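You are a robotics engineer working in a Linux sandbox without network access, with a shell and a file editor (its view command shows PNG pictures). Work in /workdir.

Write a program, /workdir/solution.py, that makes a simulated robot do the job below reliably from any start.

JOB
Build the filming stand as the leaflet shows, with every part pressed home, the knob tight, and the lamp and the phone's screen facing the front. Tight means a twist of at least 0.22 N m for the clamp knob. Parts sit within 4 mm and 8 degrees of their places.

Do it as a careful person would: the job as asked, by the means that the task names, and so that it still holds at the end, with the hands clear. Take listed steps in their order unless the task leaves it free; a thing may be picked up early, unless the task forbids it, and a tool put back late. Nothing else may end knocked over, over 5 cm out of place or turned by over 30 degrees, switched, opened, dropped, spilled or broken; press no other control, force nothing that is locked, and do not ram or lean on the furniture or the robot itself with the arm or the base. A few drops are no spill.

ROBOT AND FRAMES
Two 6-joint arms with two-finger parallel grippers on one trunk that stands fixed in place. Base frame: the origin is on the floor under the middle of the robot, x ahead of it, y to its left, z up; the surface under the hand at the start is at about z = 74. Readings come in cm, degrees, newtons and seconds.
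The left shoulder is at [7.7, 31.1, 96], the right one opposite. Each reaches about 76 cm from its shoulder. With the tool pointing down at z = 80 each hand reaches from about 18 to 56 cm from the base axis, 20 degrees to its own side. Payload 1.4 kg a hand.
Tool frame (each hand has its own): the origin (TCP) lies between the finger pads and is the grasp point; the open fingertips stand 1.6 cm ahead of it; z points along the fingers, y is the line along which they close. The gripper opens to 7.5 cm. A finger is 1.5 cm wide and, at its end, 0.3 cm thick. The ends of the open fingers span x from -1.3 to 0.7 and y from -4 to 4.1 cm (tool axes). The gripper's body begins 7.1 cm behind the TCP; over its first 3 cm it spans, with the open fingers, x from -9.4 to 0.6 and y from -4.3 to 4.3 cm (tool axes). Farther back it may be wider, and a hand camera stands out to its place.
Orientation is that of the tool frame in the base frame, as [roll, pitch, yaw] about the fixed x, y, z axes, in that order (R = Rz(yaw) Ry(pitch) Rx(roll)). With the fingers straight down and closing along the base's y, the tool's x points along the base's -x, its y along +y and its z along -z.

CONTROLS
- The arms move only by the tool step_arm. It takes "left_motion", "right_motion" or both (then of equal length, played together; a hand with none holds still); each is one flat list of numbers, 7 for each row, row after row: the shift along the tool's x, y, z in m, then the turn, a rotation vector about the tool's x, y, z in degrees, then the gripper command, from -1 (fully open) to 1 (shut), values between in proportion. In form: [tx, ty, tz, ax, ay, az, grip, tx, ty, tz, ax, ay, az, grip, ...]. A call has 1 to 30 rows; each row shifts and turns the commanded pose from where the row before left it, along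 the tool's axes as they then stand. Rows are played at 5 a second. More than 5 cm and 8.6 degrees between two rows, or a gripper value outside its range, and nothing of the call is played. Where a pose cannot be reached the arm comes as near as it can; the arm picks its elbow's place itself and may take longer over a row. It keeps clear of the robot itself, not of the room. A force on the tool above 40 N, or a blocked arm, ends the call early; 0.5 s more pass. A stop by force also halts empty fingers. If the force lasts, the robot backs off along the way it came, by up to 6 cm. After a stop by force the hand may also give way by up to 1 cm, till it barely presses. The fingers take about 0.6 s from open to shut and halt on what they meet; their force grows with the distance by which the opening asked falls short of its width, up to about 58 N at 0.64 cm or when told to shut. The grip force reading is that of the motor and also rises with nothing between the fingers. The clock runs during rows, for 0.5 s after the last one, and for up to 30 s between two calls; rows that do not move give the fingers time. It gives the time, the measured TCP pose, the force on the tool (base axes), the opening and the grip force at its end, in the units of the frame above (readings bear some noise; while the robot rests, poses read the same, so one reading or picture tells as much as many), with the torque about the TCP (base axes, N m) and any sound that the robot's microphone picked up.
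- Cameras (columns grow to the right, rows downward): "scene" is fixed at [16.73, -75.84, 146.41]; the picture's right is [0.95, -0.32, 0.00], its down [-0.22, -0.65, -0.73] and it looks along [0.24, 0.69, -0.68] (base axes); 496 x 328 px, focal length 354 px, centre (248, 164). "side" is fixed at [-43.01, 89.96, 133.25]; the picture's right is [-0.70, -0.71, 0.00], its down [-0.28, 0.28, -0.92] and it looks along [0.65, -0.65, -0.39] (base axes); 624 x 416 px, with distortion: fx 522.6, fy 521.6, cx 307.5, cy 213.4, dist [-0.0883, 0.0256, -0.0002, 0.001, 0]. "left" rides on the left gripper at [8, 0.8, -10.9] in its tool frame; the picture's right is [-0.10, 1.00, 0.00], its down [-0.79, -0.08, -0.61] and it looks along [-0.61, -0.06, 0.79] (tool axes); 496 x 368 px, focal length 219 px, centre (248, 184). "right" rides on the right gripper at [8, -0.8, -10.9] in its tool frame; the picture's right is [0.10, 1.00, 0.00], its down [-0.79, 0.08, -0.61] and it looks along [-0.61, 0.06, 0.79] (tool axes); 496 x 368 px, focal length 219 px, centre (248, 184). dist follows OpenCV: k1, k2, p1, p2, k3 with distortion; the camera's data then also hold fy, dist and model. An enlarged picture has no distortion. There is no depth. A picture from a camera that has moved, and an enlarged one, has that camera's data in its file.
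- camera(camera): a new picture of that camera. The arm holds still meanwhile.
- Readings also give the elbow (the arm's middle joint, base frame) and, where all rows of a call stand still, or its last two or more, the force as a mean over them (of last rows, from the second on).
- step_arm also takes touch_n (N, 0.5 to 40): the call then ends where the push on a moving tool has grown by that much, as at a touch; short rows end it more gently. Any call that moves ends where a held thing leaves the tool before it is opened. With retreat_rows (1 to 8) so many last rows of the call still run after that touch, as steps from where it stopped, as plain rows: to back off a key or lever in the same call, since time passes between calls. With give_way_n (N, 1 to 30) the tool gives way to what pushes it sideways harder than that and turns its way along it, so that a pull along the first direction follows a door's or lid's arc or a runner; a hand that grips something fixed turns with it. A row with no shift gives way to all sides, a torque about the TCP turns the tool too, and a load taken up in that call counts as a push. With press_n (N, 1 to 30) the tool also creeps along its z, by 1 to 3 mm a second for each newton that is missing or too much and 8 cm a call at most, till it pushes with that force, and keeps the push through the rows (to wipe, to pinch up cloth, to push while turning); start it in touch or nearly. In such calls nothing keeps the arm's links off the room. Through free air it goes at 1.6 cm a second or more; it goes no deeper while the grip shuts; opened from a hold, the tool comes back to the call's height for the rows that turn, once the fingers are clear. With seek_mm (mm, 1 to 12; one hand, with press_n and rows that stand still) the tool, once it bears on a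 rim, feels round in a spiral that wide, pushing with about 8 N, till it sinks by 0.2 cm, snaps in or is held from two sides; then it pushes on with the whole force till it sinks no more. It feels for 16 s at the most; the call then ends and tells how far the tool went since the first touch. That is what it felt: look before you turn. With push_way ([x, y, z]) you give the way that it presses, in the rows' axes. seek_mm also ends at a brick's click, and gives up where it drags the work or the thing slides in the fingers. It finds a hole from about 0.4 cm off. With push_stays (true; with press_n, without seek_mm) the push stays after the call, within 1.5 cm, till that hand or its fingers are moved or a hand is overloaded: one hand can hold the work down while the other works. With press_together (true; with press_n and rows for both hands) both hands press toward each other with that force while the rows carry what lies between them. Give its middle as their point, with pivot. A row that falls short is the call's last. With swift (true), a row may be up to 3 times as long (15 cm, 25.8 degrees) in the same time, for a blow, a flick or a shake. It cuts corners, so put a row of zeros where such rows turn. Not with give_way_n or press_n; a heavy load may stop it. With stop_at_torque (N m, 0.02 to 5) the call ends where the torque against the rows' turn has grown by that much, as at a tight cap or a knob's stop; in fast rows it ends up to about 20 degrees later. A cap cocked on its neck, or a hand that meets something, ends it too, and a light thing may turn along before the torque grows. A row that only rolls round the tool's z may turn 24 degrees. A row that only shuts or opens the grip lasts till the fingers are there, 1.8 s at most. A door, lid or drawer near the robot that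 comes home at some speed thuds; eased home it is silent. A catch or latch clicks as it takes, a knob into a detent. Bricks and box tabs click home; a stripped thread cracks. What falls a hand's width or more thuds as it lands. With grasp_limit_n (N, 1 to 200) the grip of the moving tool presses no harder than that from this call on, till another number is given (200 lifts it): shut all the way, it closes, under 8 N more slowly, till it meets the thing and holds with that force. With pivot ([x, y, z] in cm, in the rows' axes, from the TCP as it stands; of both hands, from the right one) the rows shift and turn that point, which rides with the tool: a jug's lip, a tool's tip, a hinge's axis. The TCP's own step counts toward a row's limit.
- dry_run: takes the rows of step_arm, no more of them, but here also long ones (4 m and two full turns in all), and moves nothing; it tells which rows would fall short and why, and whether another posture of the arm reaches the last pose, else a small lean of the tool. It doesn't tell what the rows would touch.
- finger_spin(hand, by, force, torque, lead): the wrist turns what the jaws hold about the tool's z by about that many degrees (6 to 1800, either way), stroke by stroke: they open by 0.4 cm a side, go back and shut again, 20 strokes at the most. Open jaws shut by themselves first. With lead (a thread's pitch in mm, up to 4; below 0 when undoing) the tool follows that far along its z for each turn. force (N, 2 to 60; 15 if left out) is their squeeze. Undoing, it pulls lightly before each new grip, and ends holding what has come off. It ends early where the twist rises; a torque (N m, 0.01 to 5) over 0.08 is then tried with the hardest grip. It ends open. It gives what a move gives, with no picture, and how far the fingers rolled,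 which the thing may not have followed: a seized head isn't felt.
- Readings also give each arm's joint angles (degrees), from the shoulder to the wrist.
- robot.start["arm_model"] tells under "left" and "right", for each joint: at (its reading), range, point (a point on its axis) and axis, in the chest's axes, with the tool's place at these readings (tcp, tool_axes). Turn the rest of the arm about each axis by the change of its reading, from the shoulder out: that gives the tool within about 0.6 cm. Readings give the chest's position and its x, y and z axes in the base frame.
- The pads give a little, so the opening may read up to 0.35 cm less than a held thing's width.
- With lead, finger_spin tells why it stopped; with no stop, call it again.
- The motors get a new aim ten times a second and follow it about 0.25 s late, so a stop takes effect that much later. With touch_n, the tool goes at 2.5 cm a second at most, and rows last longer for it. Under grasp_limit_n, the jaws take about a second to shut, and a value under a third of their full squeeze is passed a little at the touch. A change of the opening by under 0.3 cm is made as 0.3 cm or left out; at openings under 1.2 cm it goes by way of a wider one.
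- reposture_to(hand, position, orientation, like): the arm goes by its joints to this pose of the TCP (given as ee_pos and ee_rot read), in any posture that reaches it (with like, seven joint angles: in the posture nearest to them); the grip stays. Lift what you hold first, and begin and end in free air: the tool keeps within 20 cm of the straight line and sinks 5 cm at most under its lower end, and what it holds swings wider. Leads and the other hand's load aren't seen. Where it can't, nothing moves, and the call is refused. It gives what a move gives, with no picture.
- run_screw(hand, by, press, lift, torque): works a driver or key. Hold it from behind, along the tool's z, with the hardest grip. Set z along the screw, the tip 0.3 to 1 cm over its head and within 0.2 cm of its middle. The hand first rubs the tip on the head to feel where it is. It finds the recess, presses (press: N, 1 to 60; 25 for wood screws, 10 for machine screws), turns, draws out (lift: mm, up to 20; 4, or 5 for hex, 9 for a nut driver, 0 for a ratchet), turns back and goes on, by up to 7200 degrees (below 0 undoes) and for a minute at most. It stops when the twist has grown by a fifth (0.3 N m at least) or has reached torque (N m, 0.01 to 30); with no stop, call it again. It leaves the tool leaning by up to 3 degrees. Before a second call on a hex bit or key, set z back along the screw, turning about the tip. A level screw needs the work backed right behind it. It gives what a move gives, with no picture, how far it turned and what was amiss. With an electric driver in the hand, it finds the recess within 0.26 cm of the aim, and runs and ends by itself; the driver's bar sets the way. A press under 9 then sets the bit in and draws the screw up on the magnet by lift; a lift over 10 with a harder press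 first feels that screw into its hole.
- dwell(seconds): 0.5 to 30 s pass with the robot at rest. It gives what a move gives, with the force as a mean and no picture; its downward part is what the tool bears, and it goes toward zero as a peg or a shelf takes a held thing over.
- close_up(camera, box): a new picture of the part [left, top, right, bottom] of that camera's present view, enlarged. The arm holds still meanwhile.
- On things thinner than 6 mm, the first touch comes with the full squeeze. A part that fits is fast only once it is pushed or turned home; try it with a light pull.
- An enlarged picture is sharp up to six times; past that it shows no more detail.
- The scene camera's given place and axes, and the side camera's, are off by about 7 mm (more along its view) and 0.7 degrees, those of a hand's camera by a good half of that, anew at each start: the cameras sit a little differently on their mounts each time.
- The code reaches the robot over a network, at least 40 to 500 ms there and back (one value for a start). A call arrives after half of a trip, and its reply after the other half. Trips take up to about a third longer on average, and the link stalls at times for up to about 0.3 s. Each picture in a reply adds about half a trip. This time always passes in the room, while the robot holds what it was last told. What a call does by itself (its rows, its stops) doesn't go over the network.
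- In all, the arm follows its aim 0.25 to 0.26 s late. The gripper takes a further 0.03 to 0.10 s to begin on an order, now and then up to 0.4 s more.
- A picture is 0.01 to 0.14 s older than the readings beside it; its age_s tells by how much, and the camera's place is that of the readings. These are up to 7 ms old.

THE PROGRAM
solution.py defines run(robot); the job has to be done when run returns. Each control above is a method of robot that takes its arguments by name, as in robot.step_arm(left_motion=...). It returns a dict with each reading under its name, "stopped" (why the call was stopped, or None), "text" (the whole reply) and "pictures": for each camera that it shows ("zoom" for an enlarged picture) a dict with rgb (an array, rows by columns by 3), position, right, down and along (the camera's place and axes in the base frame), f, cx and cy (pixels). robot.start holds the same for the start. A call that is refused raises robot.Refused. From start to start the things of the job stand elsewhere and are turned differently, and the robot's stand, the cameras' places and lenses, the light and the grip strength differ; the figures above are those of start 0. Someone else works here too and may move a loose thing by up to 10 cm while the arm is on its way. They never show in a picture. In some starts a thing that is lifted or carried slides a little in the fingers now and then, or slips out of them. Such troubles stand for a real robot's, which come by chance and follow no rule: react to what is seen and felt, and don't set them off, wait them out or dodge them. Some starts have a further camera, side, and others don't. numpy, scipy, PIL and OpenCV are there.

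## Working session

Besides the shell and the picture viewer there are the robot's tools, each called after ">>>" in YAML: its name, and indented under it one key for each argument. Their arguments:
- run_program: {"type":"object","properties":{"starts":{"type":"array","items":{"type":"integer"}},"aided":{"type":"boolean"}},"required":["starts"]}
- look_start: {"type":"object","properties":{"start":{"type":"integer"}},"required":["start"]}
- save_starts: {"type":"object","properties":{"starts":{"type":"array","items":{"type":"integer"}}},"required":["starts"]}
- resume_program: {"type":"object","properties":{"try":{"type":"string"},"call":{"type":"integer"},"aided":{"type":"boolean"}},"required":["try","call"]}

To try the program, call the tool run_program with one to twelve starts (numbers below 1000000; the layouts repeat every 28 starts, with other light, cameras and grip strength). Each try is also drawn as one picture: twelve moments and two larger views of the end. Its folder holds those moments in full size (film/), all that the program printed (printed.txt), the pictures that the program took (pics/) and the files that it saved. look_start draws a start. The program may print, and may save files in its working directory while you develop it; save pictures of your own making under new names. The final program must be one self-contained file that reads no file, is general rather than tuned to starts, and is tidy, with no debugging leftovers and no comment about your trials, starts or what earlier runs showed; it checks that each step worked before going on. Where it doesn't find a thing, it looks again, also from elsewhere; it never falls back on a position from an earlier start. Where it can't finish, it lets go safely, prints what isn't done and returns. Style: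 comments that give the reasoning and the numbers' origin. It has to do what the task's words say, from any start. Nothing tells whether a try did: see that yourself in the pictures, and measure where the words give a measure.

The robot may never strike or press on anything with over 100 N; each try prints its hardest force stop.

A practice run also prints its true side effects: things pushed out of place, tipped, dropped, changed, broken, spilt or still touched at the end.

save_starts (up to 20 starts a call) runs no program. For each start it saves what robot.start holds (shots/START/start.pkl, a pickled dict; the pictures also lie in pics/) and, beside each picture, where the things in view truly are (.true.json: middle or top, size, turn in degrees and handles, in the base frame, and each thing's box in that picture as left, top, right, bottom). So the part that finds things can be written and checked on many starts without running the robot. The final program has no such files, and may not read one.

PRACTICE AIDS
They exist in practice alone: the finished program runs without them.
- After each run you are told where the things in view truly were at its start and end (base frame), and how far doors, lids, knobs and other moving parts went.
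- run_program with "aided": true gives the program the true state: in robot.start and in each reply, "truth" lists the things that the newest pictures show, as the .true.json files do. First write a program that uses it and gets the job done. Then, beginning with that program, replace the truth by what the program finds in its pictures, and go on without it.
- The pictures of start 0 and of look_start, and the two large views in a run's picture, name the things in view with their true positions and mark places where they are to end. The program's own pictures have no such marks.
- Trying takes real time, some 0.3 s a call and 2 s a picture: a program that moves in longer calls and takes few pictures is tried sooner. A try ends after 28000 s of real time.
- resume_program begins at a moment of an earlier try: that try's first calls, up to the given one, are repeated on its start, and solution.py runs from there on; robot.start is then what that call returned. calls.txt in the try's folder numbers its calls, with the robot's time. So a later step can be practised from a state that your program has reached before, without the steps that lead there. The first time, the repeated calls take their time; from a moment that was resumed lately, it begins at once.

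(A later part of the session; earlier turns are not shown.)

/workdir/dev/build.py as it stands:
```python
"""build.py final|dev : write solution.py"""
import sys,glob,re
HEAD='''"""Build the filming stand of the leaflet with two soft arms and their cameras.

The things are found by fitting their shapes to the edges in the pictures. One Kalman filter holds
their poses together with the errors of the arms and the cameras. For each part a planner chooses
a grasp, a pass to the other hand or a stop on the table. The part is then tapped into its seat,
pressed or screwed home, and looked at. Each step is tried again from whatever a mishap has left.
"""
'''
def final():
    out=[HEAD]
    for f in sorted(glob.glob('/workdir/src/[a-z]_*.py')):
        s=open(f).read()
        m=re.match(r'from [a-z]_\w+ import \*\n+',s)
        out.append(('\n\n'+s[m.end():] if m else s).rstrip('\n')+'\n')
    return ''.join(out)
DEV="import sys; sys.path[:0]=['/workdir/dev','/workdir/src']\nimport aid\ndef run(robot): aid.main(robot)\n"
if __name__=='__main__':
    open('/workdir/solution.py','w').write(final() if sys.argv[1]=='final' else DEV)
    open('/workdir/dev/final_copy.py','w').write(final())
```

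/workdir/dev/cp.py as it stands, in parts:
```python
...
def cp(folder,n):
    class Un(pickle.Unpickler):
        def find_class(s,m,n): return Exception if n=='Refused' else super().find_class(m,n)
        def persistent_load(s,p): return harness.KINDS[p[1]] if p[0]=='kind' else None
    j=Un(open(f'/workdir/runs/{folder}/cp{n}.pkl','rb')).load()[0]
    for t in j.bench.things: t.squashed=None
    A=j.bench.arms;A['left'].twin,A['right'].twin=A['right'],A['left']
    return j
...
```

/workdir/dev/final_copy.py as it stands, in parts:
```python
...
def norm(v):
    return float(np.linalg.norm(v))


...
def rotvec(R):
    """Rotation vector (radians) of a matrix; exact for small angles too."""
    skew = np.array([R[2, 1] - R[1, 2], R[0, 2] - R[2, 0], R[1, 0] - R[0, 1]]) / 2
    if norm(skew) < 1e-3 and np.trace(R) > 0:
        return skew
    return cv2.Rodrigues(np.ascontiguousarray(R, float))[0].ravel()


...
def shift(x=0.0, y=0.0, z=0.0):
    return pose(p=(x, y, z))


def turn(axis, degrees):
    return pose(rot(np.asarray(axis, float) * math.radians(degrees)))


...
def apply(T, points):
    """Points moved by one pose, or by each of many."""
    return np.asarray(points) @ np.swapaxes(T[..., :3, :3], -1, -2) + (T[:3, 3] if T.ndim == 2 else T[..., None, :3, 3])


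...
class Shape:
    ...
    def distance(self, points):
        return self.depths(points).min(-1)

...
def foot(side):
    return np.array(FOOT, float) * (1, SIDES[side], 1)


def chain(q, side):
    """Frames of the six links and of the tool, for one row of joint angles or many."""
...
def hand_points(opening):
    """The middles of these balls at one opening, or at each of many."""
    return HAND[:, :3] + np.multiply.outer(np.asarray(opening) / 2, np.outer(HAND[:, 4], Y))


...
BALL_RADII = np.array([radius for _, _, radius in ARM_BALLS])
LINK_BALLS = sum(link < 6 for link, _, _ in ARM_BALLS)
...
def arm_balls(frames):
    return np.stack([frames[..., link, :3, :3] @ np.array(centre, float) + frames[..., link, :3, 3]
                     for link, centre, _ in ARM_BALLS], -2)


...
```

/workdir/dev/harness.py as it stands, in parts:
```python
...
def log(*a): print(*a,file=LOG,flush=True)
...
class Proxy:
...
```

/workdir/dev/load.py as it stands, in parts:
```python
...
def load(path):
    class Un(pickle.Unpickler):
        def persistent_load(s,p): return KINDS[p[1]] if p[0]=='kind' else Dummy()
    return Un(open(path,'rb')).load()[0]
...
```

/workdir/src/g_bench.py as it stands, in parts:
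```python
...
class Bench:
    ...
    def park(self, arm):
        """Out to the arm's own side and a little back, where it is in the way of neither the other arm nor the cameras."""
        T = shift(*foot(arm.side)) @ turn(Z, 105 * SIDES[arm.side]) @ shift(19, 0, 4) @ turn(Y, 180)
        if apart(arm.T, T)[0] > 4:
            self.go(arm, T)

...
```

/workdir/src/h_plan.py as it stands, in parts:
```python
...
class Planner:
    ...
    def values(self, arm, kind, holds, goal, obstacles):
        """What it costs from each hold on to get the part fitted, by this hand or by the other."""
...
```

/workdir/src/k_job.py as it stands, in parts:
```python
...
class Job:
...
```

View /workdir/runs/050_start84/film.png

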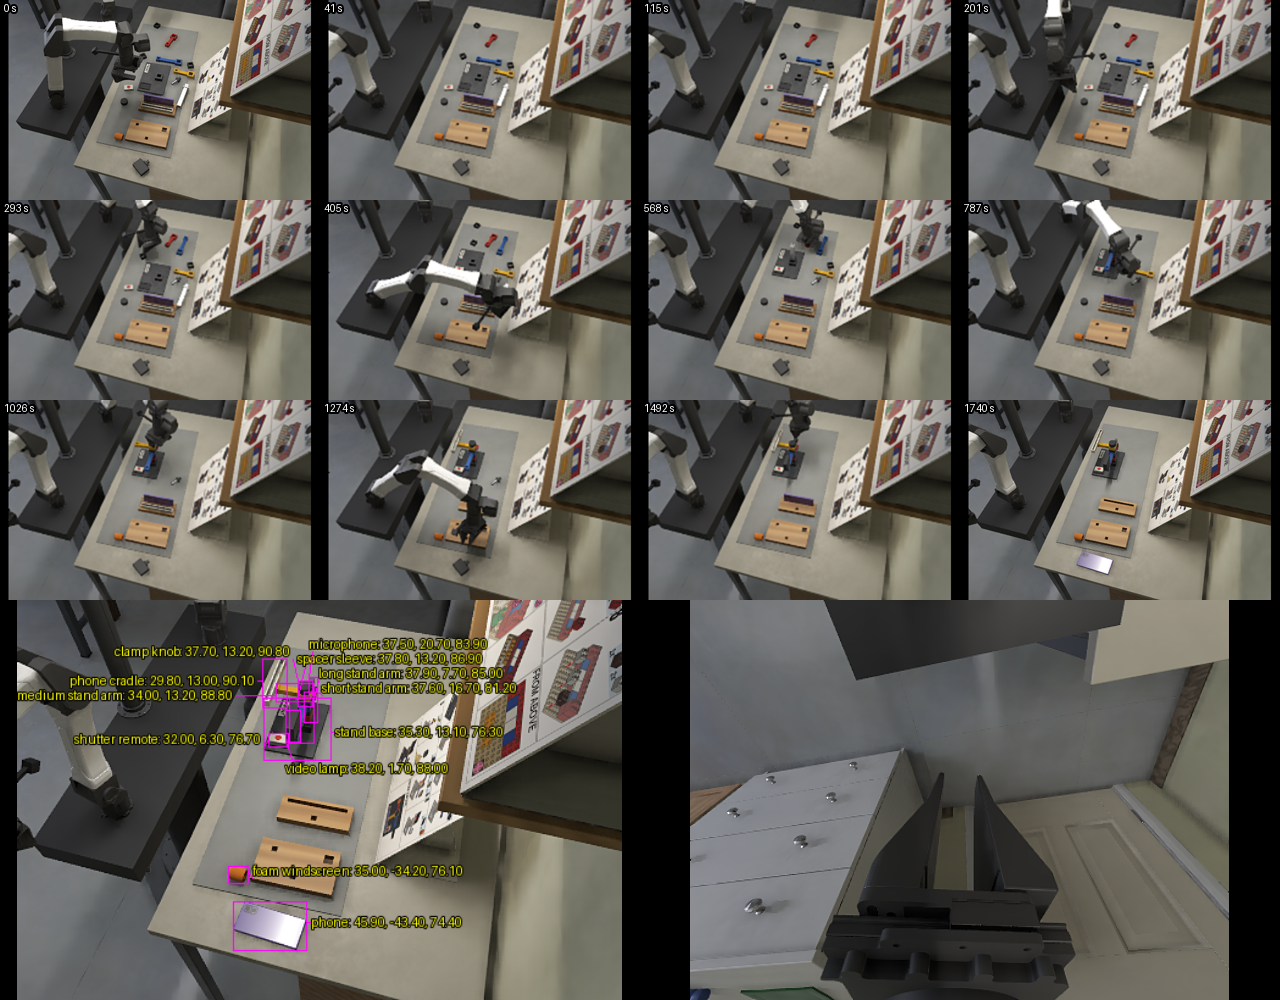

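```bash
cd /workdir; cat src/f_arm.py; grep -n "TRUNK" -A3 src/d_parts.py src/c_kinematics.py | head -40
```

```text
from e_belief import *

# --------------------------------------------------------------------------------------
# One arm. Its joints are springs with dry friction, so it is commanded joint by joint: a
# moving joint is led by its friction, and a force is asked for as a stretch of the springs.
# The figures are per joint, measured by moving the arm to and fro and pressing on the table.
# --------------------------------------------------------------------------------------
FRICTION = np.array([0.38, 0.38, 0.38, 0.6, 0.62, 0.6])  # degrees of stretch at which an unloaded joint slips
STIFFNESS = np.radians([80, 80, 80, 10, 10, 10])         # N m for each degree of stretch
FLEX = np.array([0, 0.05, 0.02, 0.5, 0.7, 0.45])         # unread degrees for each N m of load
BACKLASH = np.array([0.16, 0.06, 0.02, 0.045, 0.05, 0.04])
WOBBLE = np.eye(6) * 0.1 ** 2                            # what these leave unexplained
WIDEST, FULL_GRIP = 7.5, 200                             # the widest opening; the limit that lifts all limits


class Trouble(Exception):
    """A step did not go as planned."""


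def camera_pose(picture):
    u, _, v = np.linalg.svd(np.array([picture["right"], picture["down"], picture["along"]]).T)
    return pose(u @ v, picture["position"])


class Link:
    """The robot, with an ear for catches: they snap as they take, and pop as they let go."""

    def __init__(self, robot):
        self.robot, self.start, self.Refused, self.open_catches = robot, robot.start, robot.Refused, 0

    def call(self, control, **arguments):
        reply = getattr(self.robot, control)(**arguments)
        heard = str(reply.get("heard"))
        self.open_catches += heard.count("pop") - heard.count("snap")
        return reply


class Arm:
    """Also the frame of its tool. Joint angles are always those that the motors read."""

    def __init__(self, robot, side, room):
        self.robot, self.side, self.belief = robot, side, room.belief
        self.offsets = self.belief.add(np.diag([0.4, 0.5, 0.5, 2.5, 1.0, 1.8]) ** 2)
        self.flex = self.belief.add(np.diag(0.3 * FLEX + 0.01) ** 2)
        self.wobble = self.belief.add(WOBBLE)
        self.root = Frame(room, shift(*foot(side)), spread(1.0, 0.3, 0.4, 0.4, 0.7, 0.1))
        self.load, self.opening, self.slack = None, WIDEST, np.zeros(6)
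        self.q = inverse(self._read_pose(robot.start), side)
        self.take(robot.start)
        self.mount = inv(self._read_pose(robot.start)) @ camera_pose(robot.start["pictures"][side])
        self.eye = Frame(self, self.mount, spread(0.4, 0.3, 0.45, 0.3, 0.3, 0.3))
        self.aim = None  # the commanded joint angles, while they are known
        self.twin = None  # the other arm

    # ---- where the arm truly is

    def _weight(self, q):
        return gravity_torques(chain(q, self.side), self.load.kind.mass if self.load else 0.0)

    def _error(self, q):
        x = self.belief.x
        return x[self.offsets] + x[self.wobble] + (FLEX + x[self.flex]) * self._weight(q) - self.slack

    def frames(self, q):
        return self.root.T @ shift(*-foot(self.side)) @ chain(q + self._error(q), self.side)

    def joints(self, T, rough=False):
        """The readings at which the tool truly has this pose (or each of many)."""
        q = inverse(shift(*foot(self.side)) @ inv(self.root.T) @ T, self.side)
        return q - (self.belief.x[self.offsets] if rough else self._error(q))

    @property
    def T(self):
        key = self.q.tobytes(), self.slack.tobytes(), self.belief.x[:self.root.slot.stop].tobytes(), self.load
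        if getattr(self, "_key", None) != key:
            self._key, self._frames = key, self.frames(self.q)
        return self._frames[6]

    def jacobian(self, point):
        H, J = self.root.jacobian(point), joint_twists(self.frames(self.q), point)
        H[:, self.offsets], H[:, self.wobble], H[:, self.flex] = J, J, J * self._weight(self.q)
        return H

    # ---- readings

    def _read_pose(self, reply):
        return euler_pose(reply[self.side + "_ee_pos"], reply[self.side + "_ee_rot"])

    def take(self, reply, way=()):
        self.reply, self.width = reply, reply[self.side + "_width"]
        self.moved_to(self._read_pose(reply), way)

    def moved_to(self, read_pose, way=()):
        """Note new readings; the way there tells on which side of its backlash each joint lies."""
        q = inverse(read_pose, self.side)
        self.slack = np.clip(self.slack + q - self.q, -BACKLASH, BACKLASH)
        for passed in way:
            self.slack = np.where(np.abs(q - passed) > 0.8, BACKLASH * np.sign(q - passed), self.slack)
        self.belief.fade(self.wobble, math.exp(-norm(q - self.q) / 40), WOBBLE)
        self.q = q

    # ---- commands

    def resync(self):
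        """Make the command known again, and free of any push, by commanding the pose that is read."""
        T = forward(self.rest(self.q), self.side)
        try:
            self.take(self.robot.call("reposture_to", hand=self.side, position=T[:3, 3].tolist(), orientation=euler_angles(T).tolist()))
            self.aim = inverse(T, self.side)
        except self.robot.Refused:
            self.aim = self.rest(self.q)

    def rest(self, q, force=(0, 0, 0)):
        """The command under which the arm stays at q, bears its load and exerts a force at the TCP."""
        frames = chain(q, self.side)
        weight = 9.81 * self.load.kind.mass if self.load else 0.0
        return q + torques(frames, frames[..., 6, :3, 3], np.asarray(force) + weight * Z) / STIFFNESS

    def friction(self, q):
        """The stretch that keeps each joint sliding; it grows by an eighth of the joint's load."""
        return FRICTION + np.abs(self._weight(q)) / 8 / STIFFNESS

    def play(self, aims, **options):
        """Command these joint angles, one row each. False if the robot stopped short."""
        if self.aim is None:
            self.resync()
        poses = forward(np.vstack([self.aim, aims]), self.side)
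        steps = []
        for A, B in zip(poses, poses[1:]):
            far, angle = apart(A, B)
            between_rows = slide(A, B, max(1, math.ceil(max(far / 4.8, angle / 8.3))))
            steps += list(inv(between_rows[:-1]) @ between_rows[1:])
        grip = 1 - 2 * self.opening / WIDEST
        rows = [[*D[:3, 3] / 100, *np.degrees(rotvec(D[:3, :3])), grip] for D in steps]
        way = [self.q] + list(aims[:-3])
        for first in range(0, len(rows), 30):
            reply = self.robot.call("step_arm", **{self.side + "_motion": np.ravel(rows[first:first + 30]).tolist()}, **options)
            self.take(reply, way if first + 30 >= len(rows) else ())
            short = reply["stopped"] or any("out of reach" in key for key in reply)
            self.aim = None if short else np.array(aims[-1])
            if reply["stopped"]:
                # A stop resets the commands of both arms.
                self.twin.aim = None
            if self.load and self.width < 0.4:
                self.aim = None
                raise Trouble(f"the {self.load.name} slipped out of the hand")
            if short:
                return False
        return True

    def follow(self, way, speed=1.0, force=(0, 0, 0), **options):
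        """Go through joint waypoints, easing in and out; at speed 1 a row is 3.5 cm or 6 degrees."""
        way = np.vstack([self.q, way])
        poses = forward(way, self.side)
        lengths = [max(far / 3.5, angle / 6, np.abs(b - a).max() / 6) + 1e-6
                   for a, b, A, B in zip(way, way[1:], poses, poses[1:]) for far, angle in [apart(A, B)]]
        marks, stops = np.r_[0, np.cumsum(lengths)], [0.0]
        while stops[-1] < marks[-1]:
            done = stops[-1]
            stops.append(done + min(speed, 0.25 + 0.6 * done, 0.08 + 0.4 * (marks[-1] - done)))
        Q = np.array([np.interp(stops, marks, joint) for joint in way.T]).T
        # A joint is led only while it has further to go than its shortest slip.
        pace = np.diff(Q, axis=0)
        lead = self.friction(Q[1:]) * np.sign(pace) * (np.abs(pace) > 0.01) * (np.ptp(Q, axis=0) > 0.25)
        return self.play(self.rest(Q[1:], force) + lead, **options)

    def line(self, T, speed=0.4, **options):
        """Take the tool to a pose on a straight line."""
        return self.follow(self.joints(slide(self.T, T, 1 + int(apart(self.T, T)[0]))[1:]), speed, **options)

    def settle(self, T, point, allowed, tries=6):
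        """Bring the tool to a pose. allowed: the covariance of a harmless error about the point.

        A joint slips by no less than 0.3 degrees and stops some 0.12 degrees from its aim, so
        each try moves only those few joints that promise the smallest error.
        """
        weights = inv(np.linalg.cholesky(allowed))
        boost = np.zeros(6)
        for _ in range(tries + 1):
            error = weights @ lever(point - self.T[:3, 3]) @ between(self.T, T)
            if norm(error) < 1 or _ == tries:
                break
            J = weights @ joint_twists(self.frames(self.q), point)
            best = norm(error) ** 2, np.zeros(6)
            for chosen in map(np.array, itertools.product((0, 1), repeat=6)):
                step = np.linalg.solve((J * chosen).T @ (J * chosen) + 0.01 * np.eye(6), (J * chosen).T @ error)
                step = np.sign(step) * np.maximum(np.abs(step), 0.3) * chosen
                left = norm(J @ step - error) ** 2 + ((0.12 * J * chosen) ** 2).sum()
                best = min(best, (left, step), key=lambda option: option[0])
            step, before = best[1], self.q
            if not step.any():
                break
            self.play([self.rest(self.q + step) + np.sign(step) * (self.friction(self.q) + boost)] * 2)
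            boost = np.where((step != 0) & (np.abs(self.q - before) < 0.1), boost + 0.22, 0)
        if norm(error) > 4:
            # So large a miss tells that the command is not what it is thought to be.
            self.aim = None
        return norm(error)

    def grip(self, opening, limit=FULL_GRIP):
        """Work the fingers, and wait until they are there or bear on something, with a force up to the limit."""
        self.opening, before = float(np.clip(opening, 0, WIDEST)), np.inf
        for _ in range(6):
            self.play([self.rest(self.q)], grasp_limit_n=limit)
            force = self.reply[self.side + "_gripper_force"]
            bearing = self.width > self.opening and (force > 20 or force > limit / 2 and self.width > before - 0.1)
            if bearing or abs(self.width - self.opening) < 0.3:
                break
            before = self.width
src/d_parts.py:177:TRUNK = Shape(box(32.8, 87, 79.3, 85.9, "black") + box(12, 12, 85, 170, "black")
src/d_parts.py-178-              + [lathe([(6.2, 85), (6.2, 100)], "black", foot(side)[:2], 12)[0] for side in SIDES], None)
```

```bash
cd /workdir; cat src/c_kinematics.py; sed -n '/hand model\|^HAND\|def finger/,$p' src/d_parts.py | head -70; grep -h "meet the robot" runs/*/log.txt | cut -c1-200 | wc -l; grep -l "meet the robot" runs/*/log.txt
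```

```text
from b_vision import *

# --------------------------------------------------------------------------------------
# The arms' geometry, from robot.start["arm_model"]. Both arms are alike once joints 1, 5
# and 6 of the left one are counted the other way round, and joint 5 from its middle.
# --------------------------------------------------------------------------------------
SIDES = {"left": 1, "right": -1}
FOOT, SHOULDER, UPPER_ARM, FOREARM, WRIST, TOOL = (6, 30, 96), 2.0, 26.4, (-6.0, 24.5), 7.4, (4.4, 16.62)
LINKS = [shift(SHOULDER), shift(z=UPPER_ARM), shift(FOREARM[0], 0, FOREARM[1]), shift(z=WRIST), np.eye(4),
         shift(TOOL[0], 0, TOOL[1])]
AXES = (2, 1, 1, 1, 0, 2)
# Joint 1 and joint 3 are held to less than their range: clear of the trunk and of the stretched elbow.
LOW, HIGH = np.array([-110, -60, 28, -88, -88, -118.0]), np.array([110, 110, 170, 88, 88, 118.0])


def foot(side):
    return np.array(FOOT, float) * (1, SIDES[side], 1)


def chain(q, side):
    """Frames of the six links and of the tool, for one row of joint angles or many."""
    q = np.radians(q)
    T, frames = pose(p=foot(side)), []
    for j, (axis, link) in enumerate(zip(AXES, LINKS)):
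        a, b = (axis + 1) % 3, (axis + 2) % 3
        joint = np.tile(np.eye(4), q.shape[:-1] + (1, 1))
        joint[..., a, a] = joint[..., b, b] = np.cos(q[..., j])
        joint[..., b, a] = np.sin(q[..., j])
        joint[..., a, b] = -joint[..., b, a]
        frames.append(T @ joint)
        T = frames[-1] @ link
    return np.stack(frames + [T], -3)


def forward(q, side):
    return chain(q, side)[..., 6, :, :]


def inverse(T, side):
    """Joint angles for one tool pose or many (elbow up); a pose too far off gives a straight elbow."""
    wrist = T[..., :3, 3] - T[..., :3, 0] * TOOL[0] - T[..., :3, 2] * TOOL[1] - foot(side)
    q1 = np.arctan2(wrist[..., 1], wrist[..., 0])
    c, s = np.cos(q1)[..., None], np.sin(q1)[..., None]
    radial, sideways = c * T[..., 0, :3] + s * T[..., 1, :3], c * T[..., 1, :3] - s * T[..., 0, :3]
    pitch = np.arctan2(radial[..., 2], T[..., 2, 2]) % (2 * math.pi)
    r = np.hypot(wrist[..., 0], wrist[..., 1]) - SHOULDER - WRIST * np.sin(pitch)
    z = wrist[..., 2] - WRIST * np.cos(pitch)
    fore = math.hypot(*FOREARM)
    bend = np.arccos(np.clip((r * r + z * z - UPPER_ARM ** 2 - fore ** 2) / (2 * UPPER_ARM * fore), -1, 1))
    q2 = np.arctan2(r, z) - np.arctan2(fore * np.sin(bend), UPPER_ARM + fore * np.cos(bend))
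    q3 = bend - math.atan2(*FOREARM)
    q5, q6 = -np.arcsin(np.clip(sideways[..., 2], -1, 1)), np.arctan2(sideways[..., 0], sideways[..., 1])
    return np.degrees(np.stack([q1, q2, q3, pitch - q2 - q3, q5, q6], -1))


def leeway(q):
    """Degrees left to the nearest joint limit; below zero, the pose is out of reach."""
    return np.minimum(q - LOW, HIGH - q).min(-1)


def joint_axes(frames):
    return np.stack([frames[..., j, :3, axis] for j, axis in enumerate(AXES)], -2)


def joint_twists(frames, point):
    """Columns: the twist about the point that one degree of each joint gives."""
    axes = joint_axes(frames)
    return np.c_[cross(axes, point - frames[:6, :3, 3]), axes].T * math.pi / 180


def torques(frames, point, force):
    """N m on each joint from a force (N) at a point."""
    return (joint_axes(frames) * cross(point[..., None, :] - frames[..., :6, :3, 3], np.asarray(force, float))).sum(-1) / 100


def gravity_torques(frames, load=0.0):
    """N m on each joint, from rough link masses (link, centre, kg) and a load at the TCP."""
    masses = [(1, (0, 0, 13), 1.3), (2, (-5, 0, 12), 1.0), (3, (0, 0, 6), 0.5), (6, (-3, 0, -12), 0.9), (6, (0, 0, 0), load)]
    return sum(torques(frames, frames[..., link, :3, :] @ np.r_[centre, 1], -9.81 * mass * Z) * (np.arange(6) <= link)
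               for link, centre, mass in masses)


def euler_pose(position, angles):
    return shift(*position) @ turn(Z, angles[2]) @ turn(Y, angles[1]) @ turn(X, angles[0])


def euler_angles(T):
    return np.degrees([math.atan2(T[2, 1], T[2, 2]), -math.asin(T[2, 0]), math.atan2(T[1, 0], T[0, 0])])
def finger(side, opening, tip=1.33, grow=0.0):
    """Two wedges; the tips close a little ahead of the roots."""
    rings = [[(x, side * y, z) for x, y in ((front + grow, inner), (back - grow, inner),
                                             (front + grow, opening / 2 + thick + grow),
                                             (back - grow, opening / 2 + 0.8 * thick + grow))]
             for z, front, back, thick in ((tip, 0.62, -0.5, 0.29), (-1.2, 0.6, -2.9, 0.76), (-5.6, 0.8, -6.6, 2.39))
             for inner in [opening / 2 - 0.035 + 0.05 * (1.33 - z) - grow / 2]]
    return [Solid(rings[0] + rings[1], "black"), Solid(rings[1] + rings[2], "black")]


PALM = (box(10.2, 8.8, -9.5, -7.1, "black", (-4.4, 0)) + lathe([(3.2, -19), (3.2, -9.5)], "black", (-4.4, 0), 8)
        + box(9.6, 2.4, -13.0, -11.6, "black", (3.3, 0)) + box(3.6, 4.6, -14.2, -10.4, "black", (9.3, 0)))


@functools.lru_cache(None)
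def hand_outline(opening, camera):
    """What the hand hides; its own camera is left out when that camera is the one that looks."""
    roots = box(9.3, opening + 4.9, -7.1, -5.6, "black", (-3.85, 0))
    return Shape(finger(1, opening, 1.42, 0.09) + finger(-1, opening, 1.42, 0.09) + roots + PALM[:4 if camera else 2], None)


def hand_probes():
    """Small balls (x, y, z, radius, side) that cover the shut hand; side says which way a ball goes on opening."""
    tip, wedge = finger(1, 0, 1.5, 0.04)
    root = box(9.3, 2.2, -7.1, -5.6, "black", (-3.85, 1.3))
    rows = [np.c_[points * (1, side, 1), np.full(len(points), radius), np.full(len(points), side)]
            for solids, spacing, radius in (([tip], 0.7, 0.0), ([wedge] + root, 1.6, 0.3))
            for points in [surface(solids, spacing)[0]] for side in (1, -1)]
    palm = surface([Solid(s.corners - 0.3 * np.sign(s.corners - s.corners.mean(0)), "black") for s in PALM], 1.6)[0]
    return np.vstack(rows + [np.c_[palm, np.full(len(palm), 0.6), np.zeros(len(palm))]])


HAND = hand_probes()


def hand_points(opening):
    """The middles of these balls at one opening, or at each of many."""
    return HAND[:, :3] + np.multiply.outer(np.asarray(opening) / 2, np.outer(HAND[:, 4], Y))


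# Larger balls (link, centre, radius) for the whole arm; link 6 is the tool.
ARM_BALLS = ([(1, (0, 0, z), 5.0) for z in (2, 9, 16, 24)] + [(2, (-5.5, 0, z), 4.8) for z in (3, 10, 17, 24)]
             + [(3, (0, 0, 6), 4.8), (3, (-4, 0, 7), 4.0)]
             + [(6, centre, radius) for centre, radius in (((-4.4, 0, -15), 4.0), ((-6, 0, -7), 6.0), ((-2, 0, -7), 6.0),
                                                           ((-1, 0, -1.5), 4.2), ((3, 0, -12.3), 2.0), ((9.3, 0, -12.3), 2.8))])
BALL_RADII = np.array([radius for _, _, radius in ARM_BALLS])
LINK_BALLS = sum(link < 6 for link, _, _ in ARM_BALLS)
FINGER_BALL = LINK_BALLS + 3


def arm_balls(frames):
    return np.stack([frames[..., link, :3, :3] @ np.array(centre, float) + frames[..., link, :3, 3]
                     for link, centre, _ in ARM_BALLS], -2)


# The beam, the shoulders and the pole, with the margin that the robot keeps from them (found with dry_run).
TRUNK = Shape(box(32.8, 87, 79.3, 85.9, "black") + box(12, 12, 85, 170, "black")
              + [lathe([(6.2, 85), (6.2, 100)], "black", foot(side)[:2], 12)[0] for side in SIDES], None)
12
runs/016_start7/log.txt
runs/017_start7/log.txt
runs/047_start90/log.txt
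runs/050_start84/log.txt
```

```bash
cd /workdir; cat dev/cp.py; grep -h "meet the robot" runs/047_start90/log.txt | cut -c1-250; cat > /tmp/t1.py <<'EOF'
from cp import *
for n in (953,964,974,985):
    j=cp('050_start84',n); b=j.bench; a=b.arms['left']
    fr=chain(a.q,'left'); T=fr[6]
    print(n,a.q.round(1),T[:3,3].round(1),'z',T[:3,2].round(2),'w',a.width,a.opening)
    pts=apply(T,hand_points(a.width)); d=TRUNK.distance(pts)-HAND[:,3]; k=d.argmin()
    print('  hand',d[k].round(2),pts[k].round(1),HAND[k].round(1))
    balls=arm_balls(fr); print('  balls',(TRUNK.distance(balls)-BALL_RADII).round(1))
    print('  true', (a.T[:3,3]-T[:3,3]).round(1))
EOF
./py /tmp/t1.py
```

```text
# load a checkpoint offline: j=cp('044_start68',901)
from aid import *
import harness
def cp(folder,n):
    class Un(pickle.Unpickler):
        def find_class(s,m,n): return Exception if n=='Refused' else super().find_class(m,n)
        def persistent_load(s,p): return harness.KINDS[p[1]] if p[0]=='kind' else None
    j=Un(open(f'/workdir/runs/{folder}/cp{n}.pkl','rb')).load()[0]
    for t in j.bench.things: t.squashed=None
    A=j.bench.arms;A['left'].twin,A['right'].twin=A['right'],A['left']
    return j
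def goal_of(j,step): 
    return next(g for i,(k,g) in enumerate(k_job.leaflet(j.base,j.placed)) if i==step)
  [58 t=160.0] step_arm {} stopped: None {'right hand out of reach, approached as far as the arm can': "row 11 (row 11: the arm would meet the robot's body; short by 1.3 cm and 3.0 degrees)"}
953 [ 56.4 -14.7 131.2  79.3  49.    7.9] [22.  32.1 99.1] z [ 0.53 -0.57 -0.63] w 2.66 2.66
  hand 4.88 [ 14.5  38.2 101.9] [ 0.4  4.1 -9.2  0.6  0. ]
  balls [-7.1 -0.3  6.5 14.2 19.6 17.2 14.1 11.   7.4 11.8  7.5  7.2  3.5  5.6  5.4  5.7]
  true [-0.9  0.1 -0.3]
964 [ 55.7 -14.6 131.4  79.   49.5   7.9] [22.1 31.9 99.1] z [ 0.53 -0.57 -0.62] w 2.66 2.66
  hand 4.96 [ 14.7  38.1 101.8] [ 0.4  4.1 -9.2  0.6  0. ]
  balls [-7.1 -0.3  6.5 14.2 19.6 17.2 14.  10.8  7.4 11.8  7.5  7.3  3.6  5.8  5.3  5.6]
  true [-0.9  0.1 -0.3]
974 [ 56.7 -14.3 131.   79.8  49.    8.4] [21.9 32.2 99.2] z [ 0.53 -0.57 -0.63] w 2.66 2.66
  hand 4.89 [ 14.4  38.3 101.9] [ 0.4  4.1 -9.2  0.6  0. ]
  balls [-7.1 -0.3  6.5 14.3 19.7 17.2 14.1 10.9  7.6 11.9  7.6  7.2  3.5  5.6  5.4  5.7]
  true [-0.9  0.1 -0.3]
985 [ 57.  -14.2 130.9  79.7  48.7   8.4] [21.9 32.3 99.1] z [ 0.53 -0.57 -0.63] w 2.66 2.66
  hand 4.9 [ 14.4  38.4 101.9] [ 0.4  4.1 -9.2  0.6  0. ]
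  balls [-7.1 -0.3  6.5 14.3 19.8 17.2 14.1 10.9  7.6 11.9  7.6  7.2  3.5  5.5  5.4  5.7]
  true [-0.9  0.1 -0.3]
```

```bash
cd /workdir; grep -l dry_run dev/*.py; cat dev/x6.py | head -30; cat dev/harness.py; grep -n "dry_run" -B8 -A12 $(grep -l dry_run dev/*.py | head -1) | head -60
```

```text
dev/final_copy.py
# foam grip experiment
from aid import *
def go(robot):
  try:
    R=Proxy(robot);hooks(R);patch();j=Job(R);b=j.bench
    from_truth(b,90)
    for t in b.things: t.checked=t.sure=True;t.loosen(spread(.5,.5,.1,1,1,3))
    th=b.all(WINDSCREEN)[0];pick=j.planner.pick(th);arm=pick.arm;b.calibrate_eye(arm)
    def show(tag,pic=True):
        r=arm.reply;s=arm.side
        if pic:
            v=b.picture(s,apply(arm.T,np.array([(0,0,0.7)])),3.5);cv2.imwrite(f'g{R.n:03d}.jpg',v.rgb[...,::-1])
        log('FOAM',R.n,tag,'w',r[s+'_width'],'F',r[s+'_gripper_force'],'stop',r['stopped'],truth_of(R,th) if pic else '')
    grip=Arm.grip
    def trial(limit,opening):
        def g(a,o):
            a.opening=opening;a.play([a.rest(a.q)],grasp_limit_n=limit);show(f'limit {limit} open {opening}',False)
            for k in range(3): a.play([a.rest(a.q)]*3);show('wait',k==2)
        Arm.grip=g
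        try: j.grasp(th,pick)
        except Trouble as e: log(e)
        Arm.grip=grip
        T=arm.T
        for k in range(3):
            arm.line(shift(z=3)@T,.3);show('lift',k==2)
        for k in range(2): arm.take(R.dwell(seconds=3));show('dwell')
        arm.line(shift(z=10)@T@turn(Y,20),1);show('up',False);arm.line(shift(z=3)@T,1);show('down')
        for k in range(2): arm.line(T,.2)
        j.let_go(arm,None);show('free');th.loosen(spread(.5,.5,.1,1,1,9))
    for a in ((3,0),(6,0),(10,0),(20,0),(200,2.5),(200,2.0),(200,0)): trial(*a)
from offline import *
import traceback
LOG=open('log.txt','w')
def log(*a): print(*a,file=LOG,flush=True)
DEG=np.array([1,1,1,57.3,57.3,57.3])
Link.n=property(lambda s:s.robot.n);Link.truth=property(lambda s:s.robot.truth);Link.last=property(lambda s:s.robot.last)
class Proxy:
    def __init__(s,r): s._r=r;s.start=r.start;s.Refused=r.Refused;s.n=0;s.last=r.start;s.truth=r.start.get('truth');s.verbose=False
    def __getattr__(s,name):
        f=getattr(s._r,name)
        def call(**k):
            s.n+=1
            try: r=f(**k)
            except s.Refused as e: log('  REFUSED',name,str(e)[:300]);raise
            if r.get('truth'): s.truth=r['truth']
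            if 't' in r: s.last=r
            known=('t','stopped','text','pictures','truth','chest position','chest axes')
            extra={a:b for a,b in r.items() if a not in known and not any(a.endswith(e) for e in('_ee_pos','_ee_rot','_ft_force','_ft_torque','_width','_gripper_force','_joint angles','_elbow','_mean force','stops so far',"z of",'of its own'))}
            if r.get('stopped') or extra or s.verbose: log(f'  [{s.n} t={r.get("t")}]',name,{a:b for a,b in k.items() if 'motion' not in a},'stopped:',r.get('stopped'),extra)
            return r
        return call
def from_truth(bench,n):
    T=fulltruth(n%28);things={}
    for t in T:
        k=NAMES[t['name']];C=candidates(t)
        th=bench.add(k,C[0],spread(.1,.1,.05,.5,.5,1));th.cands=C;th.truthname=t['name']
    return bench.things
def disambiguate(bench,th,view):
    if len(th.cands)==1: return
    view.camera=view.eye.T
    others=[(t.kind.shape,t.T) for t in bench.things if t is not th and t.kind is not WORK_BOARD]
    F=[fit([view],[(th.kind.shape,np.eye(4))],C,spread(.5,.5,.3,2,2,3),others) for C in th.cands]
    i=int(np.argmax([f.support for f in F]));log('  cands',th.name,[round(f.support,2) for f in F])
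    th.reset(bench.room,th.cands[i],spread(.3,.3,.1,1,1,2));bench.lay(th)
    if F[i].support>.4: th.cands=[th.cands[i]]
def truth_of(robot,th):
    c=[t for t in robot.truth or [] if NAMES.get(t['name']) is th.kind]
    if not c: return None
    t=min(c,key=lambda t:norm(t['centre']-th.middle))
    return f"true {t['centre']} yaw {t['yaw']} tilt {t['tilt']} est-true {th.middle-t['centre']}"
COUNT=[0]
def patch():
    obs=Bench.observe
    def observe(self,view,thing,*a,**k):
        T0=thing.T;f=obs(self,view,thing,*a,**k)
        if not hasattr(view,'img'): view.img=None;COUNT[0]+=1;view.no=COUNT[0]
        if not thing.checked and thing.parent is self.room and not thing.tumbled: return f
        view.camera=view.eye.T
        view.img=draw(view,[(thing.shape,thing.T if f.support>=.35 else f.T)],[(t.kind.shape,t.T) for t in self.things if t is not thing and t.kind is not WORK_BOARD],img=view.img)
        cv2.imwrite(f'o{view.no:03d}.jpg',view.img[...,::-1])
        log(f'  o{view.no} [{self.robot.n}] {thing.name} sup {f.support:.2f} n {f.count} d {between(T0,f.T)*DEG}',truth_of(self.robot,thing) or '')
        return f
    Bench.observe=observe
    st=Arm.settle
    def settle(self,T,point,allowed,*a,**k):
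        e0=lever(point-self.T[:3,3])@between(self.T,T);n=self.robot.n;r=st(self,T,point,allowed,*a,**k)
        log(f'  settle {self.robot.n-n} calls: {e0*DEG} -> {lever(point-self.T[:3,3])@between(self.T,T)*DEG}');return r
    Arm.settle=settle
import os,json,d_parts
KINDS={k.name:k for k in vars(d_parts).values() if isinstance(k,Kind)}
def save(obj,robot,tag=''):
    class Pk(pickle.Pickler):
        def persistent_id(s,o):
            if isinstance(o,Kind): return ('kind',o.name)
            if isinstance(o,Proxy): return ('robot',0)
    for o in (obj,getattr(obj,'scout',obj)):
        for a in ('survey','move_base'): getattr(o,'__dict__',{}).pop(a,None)
    with open(f'cp{robot.n}.pkl','wb') as f: Pk(f).dump((obj,robot.n,robot.truth,robot.last,COUNT[0]))
    log('CHECKPOINT',robot.n,tag)
def resumed(robot):
    """state saved by an earlier try, if this is a resumed one"""
    if robot.start.get('t',9)<.5: return None
    def when(f,n): return float([l.split()[1] for l in open(f'/workdir/runs/{f}/calls.txt') if l.split()[0]==n][0])
    folder,n=min((l.split() for l in open('/workdir/resume.txt') if l.strip()),key=lambda a:abs(when(*a)-robot.start['t']));robot=Proxy(robot)
    class Un(pickle.Unpickler):
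        def find_class(s,m,n): return robot.Refused if n=='Refused' else super().find_class(m,n)
        def persistent_load(s,p): return KINDS[p[1]] if p[0]=='kind' else robot
    obj,robot.n,robot.truth,robot.last,COUNT[0]=Un(open(f'/workdir/runs/{folder}/cp{n}.pkl','rb')).load();patch()
    for t in obj.bench.things: t.squashed=None
    if not isinstance(obj.robot,Link):
        obj.robot=obj.bench.robot=Link(robot)
        for a in obj.bench.arms.values(): a.robot=obj.robot
    A=obj.bench.arms;A['left'].twin,A['right'].twin=A['right'],A['left']
    for a in A.values(): a.aim=None
    return robot,obj
721-FINGER_BALL = LINK_BALLS + 3
722-
723-
724-def arm_balls(frames):
725-    return np.stack([frames[..., link, :3, :3] @ np.array(centre, float) + frames[..., link, :3, 3]
726-                     for link, centre, _ in ARM_BALLS], -2)
727-
728-
729:# The beam, the shoulders and the pole, with the margin that the robot keeps from them (found with dry_run).
730-TRUNK = Shape(box(32.8, 87, 79.3, 85.9, "black") + box(12, 12, 85, 170, "black")
731-              + [lathe([(6.2, 85), (6.2, 100)], "black", foot(side)[:2], 12)[0] for side in SIDES], None)
732-
733-
734-# --------------------------------------------------------------------------------------
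735-# What is known, and how well. The arms read some degrees off and the cameras sit askew, so
736-# one Kalman filter holds their errors together with the places of all things. Each picture
737-# then corrects whichever of them is most in doubt.
738-# --------------------------------------------------------------------------------------
739-class Belief:
740-    def __init__(self):
741-        self.x, self.P = np.zeros(0), np.zeros((0, 0))
```

```bash
cd /workdir; cat > dev/x7.py <<'EOF'
# where the robot thinks it meets its own body
from aid import *
def go(robot):
  try:
    R=Proxy(robot);j=Job(R);b=j.bench;out=[]
    b.unseen=[(Shape(box(70, 160, 0, 17, "black"), None), shift(52, 0, TABLE))]
    for a in b.arms.values(): b.park(a)
    a=b.arms['left'];b.go(a,shift(*foot('left'))@turn(Z,10)@shift(30,0,6)@turn(Y,180))
    rng=np.random.default_rng(1)
    while len(out)<420:
        q=rng.uniform(LOW,HIGH);fr=chain(q,'left');T=fr[6]
        if not 77<T[2,3]<112 or T[2,2]>0.3: continue
        Q=np.linspace(a.aim,q,29);fr=chain(Q,'left')
        g=(TRUNK.distance(apply(fr[:,6],hand_points(a.width)))-HAND[:,3]).min(1)
        balls=arm_balls(fr);g2=(TRUNK.distance(balls[:,6:LINK_BALLS])-BALL_RADII[6:LINK_BALLS]).min(1)+1
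        if g[-1]>7 or min(g.min(),g2.min())<0: continue
        P=fr[:,6];rows=[[*D[:3,3]/100,*np.degrees(rotvec(D[:3,:3])),-1] for D in inv(P[:-1])@P[1:]]
        try: r=robot.dry_run(left_motion=np.ravel(rows).tolist())
        except robot.Refused as e: log('ref',e);continue
        out.append((Q,r['text']))
        if len(out)<8: log(r['text'])
    pickle.dump(out,open('body.pkl','wb'))
  except Exception: log(traceback.format_exc())
EOF
cat > solution.py <<'EOF'
import sys; sys.path[:0]=['/workdir/dev','/workdir/src']
import x7
def run(robot): x7.go(robot)
EOF
```

```text
(no output)
```

>>> run_program:
  starts: [0]
  aided: true

```text
start 0: the program ran to its end; ended at 145 s after 425 calls; force stops 0; side effects: none; picture: runs/051_start0/film.png
truly, at the start (base frame, cm): stand base middle [41.2, 4.0, 76.3], turned -88.0 degrees; spacer sleeve middle [30.7, 17.4, 75.5], turned 132.0 degrees; short stand arm middle [42.8, 33.6, 75.6], turned 75.0 degrees; spacer sleeve middle [57.9, 17.8, 75.5], turned -154.0 degrees; long stand arm middle [45.7, 17.7, 75.6], turned -178.0 degrees; spacer sleeve middle [31.3, 44.3, 75.5], turned -21.0 degrees; medium stand arm middle [55.6, 11.2, 75.6], turned -93.0 degrees; phone middle [47.9, -11.8, 78.6], turned -178.0 degrees; shutter remote middle [30.1, -5.9, 75.4], turned 109.0 degrees; square column middle [58.4, -4.4, 75.9], turned -95.0 degrees; clamp knob middle [30.8, -14.8, 75.6], turned 2.0 degrees; microphone middle [52.9, 4.8, 75.7], turned -126.0 degrees; foam windscreen middle [35.0, -34.1, 76.1], turned -1.0 degrees; video lamp middle [49.8, -44.1, 75.1], turned -35.0 degrees; phone cradle middle [48.1, -15.5, 77.1], turned 2.0 degrees; phone block middle [48.0, -13.8, 75.7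], turned -88.0 degrees
truly, at the end (base frame, cm): stand base middle [41.2, 4.0, 76.3], turned -88.0 degrees; spacer sleeve middle [30.7, 17.4, 75.5], turned 132.0 degrees; short stand arm middle [42.8, 33.6, 75.6], turned 75.0 degrees; spacer sleeve middle [57.9, 17.8, 75.5], turned -154.0 degrees; long stand arm middle [45.7, 17.7, 75.6], turned -178.0 degrees; spacer sleeve middle [31.3, 44.3, 75.5], turned -21.0 degrees; medium stand arm middle [55.6, 11.2, 75.6], turned -93.0 degrees; phone middle [47.9, -11.8, 78.6], turned -178.0 degrees; shutter remote middle [30.1, -5.9, 75.4], turned 109.0 degrees; square column middle [58.4, -4.4, 75.9], turned -95.0 degrees; clamp knob middle [30.8, -14.8, 75.6], turned 2.0 degrees; microphone middle [52.9, 4.8, 75.7], turned -126.0 degrees; foam windscreen middle [35.0, -34.1, 76.1], turned -1.0 degrees; video lamp middle [49.8, -44.1, 75.1], turned -35.0 degrees; phone cradle middle [48.1, -15.5, 77.1], turned 2.0 degrees; work board middle [41.2, 4.0, 74.3], turned -88.0 degrees
```

```bash
cd /workdir; head -c 1500 runs/051_start0/log.txt; cat > /tmp/t2.py <<'EOF'
from aid import *
import re,collections
D=pickle.load(open('runs/051_start0/body.pkl','rb'))
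C=collections.Counter();hit=[];free=[]
for Q,t in D:
    m=re.findall(r"row (\d+): ([^;]*);",t)
    C[m[0][1] if m else 'ok']+=1
    if m and 'body' in m[0][1]: hit.append(Q[int(m[0][0])]);free+=list(Q[:int(m[0][0])])
    elif not m: free+=list(Q)
print(C,len(hit),len(free))
hit=np.array(hit);free=np.array(free)
pickle.dump((hit,free),open('/tmp/hf.pkl','wb'))
for q in hit[:60]:
    fr=chain(q,'left');T=fr[6];pts=apply(T,hand_points(7.5)); d=TRUNK.distance(pts)-HAND[:,3]; k=d.argmin();B=arm_balls(fr)
    own=np.linalg.norm(B[:4,None]-B[8:],axis=-1)-BALL_RADII[:4,None]-BALL_RADII[8:]
    print(q.round(),d[k].round(1),pts[k].round(),HAND[k,:3].round(),'own',own.min().round(1),np.unravel_index(own.argmin(),own.shape))
EOF
./py /tmp/t2.py
```

```text
every row is in reach
left hand would fall short: row 27, 28 (row 27: the arm would meet the robot's body; short by 0.3 cm and 1.0 degrees; no clear posture reaches the last pose from here; it does with the tool turned by [9.0, -9.0, -8.0] degrees about the base axes)
every row is in reach
every row is in reach
every row is in reach
every row is in reach
every row is in reach
Counter({'ok': 405, "the arm would meet the robot's body": 9, 'the arm would meet the other arm': 6}) 9 11986
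[-65. -44. 147.  64.  64.  -6.] 1.4 [ -0.  31. 102.] [ 11.   2. -11.] own -2.5 (np.int64(1), np.int64(7))
[ 14. -30. 136.  76.  -0.   4.] 1.8 [ 14.  33. 101.] [ 0.  0. -7.] own -4.0 (np.int64(1), np.int64(7))
[-41. -41. 145.  66. -17. -83.] 0.1 [10. 25. 97.] [ 1.  2. -7.] own 0.9 (np.int64(0), np.int64(4))
[102. -34. 134.  86. -12. -15.] 0.3 [ 6. 36. 94.] [ 1. -0.  2.] own -2.7 (np.int64(0), np.int64(5))
[-59. -30. 140.  79.  61.   1.] 1.7 [  5.  22. 100.] [ 1.  2. -7.] own -1.6 (np.int64(2), np.int64(7))
[106.  25. 134.  83.  42.  28.] 0.4 [ 7. 44. 86.] [-7.  2. -6.] own -4.2 (np.int64(1), np.int64(7))
[ 74.  13. 131.  85.  65.  25.] 2.0 [ 11.  37. 103.] [  8.   2. -11.] own -3.5 (np.int64(1), np.int64(7))
[-29.   9. 152.   9.  80. -92.] 0.4 [17. 14. 87.] [-9.  4. -7.] own 8.7 (np.int64(0), np.int64(0))
[ 90.  -9. 158.  30. -67.  63.] 0.3 [-2. 42. 87.] [-8. -2. -6.] own 4.3 (np.int64(0), np.int64(0))
```

```bash
cd /workdir; ./py dev/build.py dev; cat > /tmp/t3.py <<'EOF'
from aid import *
hit,free=pickle.load(open('/tmp/hf.pkl','rb'))
def own(Q):
    B=arm_balls(chain(Q,'left'))
    return (np.linalg.norm(B[:,:4,None]-B[:,None,LINK_BALLS:],axis=-1)-BALL_RADII[:4,None]-BALL_RADII[LINK_BALLS:]).min(1)
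print(own(np.array([[56.4,-14.7,131.2,79.3,49.,7.9]])).round(1))
print(own(hit).round(1))
f=own(free);print(np.sort(f,0)[[0,3,10,30,100]].round(1))
EOF
./py /tmp/t3.py
```

```text
[[ 9.2  7.4  4.1  6.1  3.8 -2. ]]
[[ 5.3  5.6  2.7  7.2  2.4 -2.5]
 [ 7.8  3.3 -0.6 -0.1  2.1 -4. ]
 [ 5.2  2.   0.9  4.3  5.9  8. ]
 [ 7.3  1.8 -1.6 -2.7  1.8 -2.1]
 [ 6.6  5.4  2.8  6.4  2.4 -1.6]
 [ 7.7  5.1  1.2  2.8  1.9 -4.2]
 [ 8.7  8.7  5.   8.1  3.2 -3.5]
 [10.2 11.4 10.3 15.2 11.1  9.2]
 [ 5.3  7.2  5.5 11.   5.9  4.7]]
[[-0.2  1.  -0.8 -2.   1.  -3.6]
 [ 2.   1.9  0.2  0.3  2.1 -2.8]
 [ 3.2  2.6  1.3  1.2  2.9 -1.9]
 [ 4.4  3.5  2.6  3.1  3.9 -0.9]
 [ 6.8  5.3  4.3  6.   5.7  0.6]]
```

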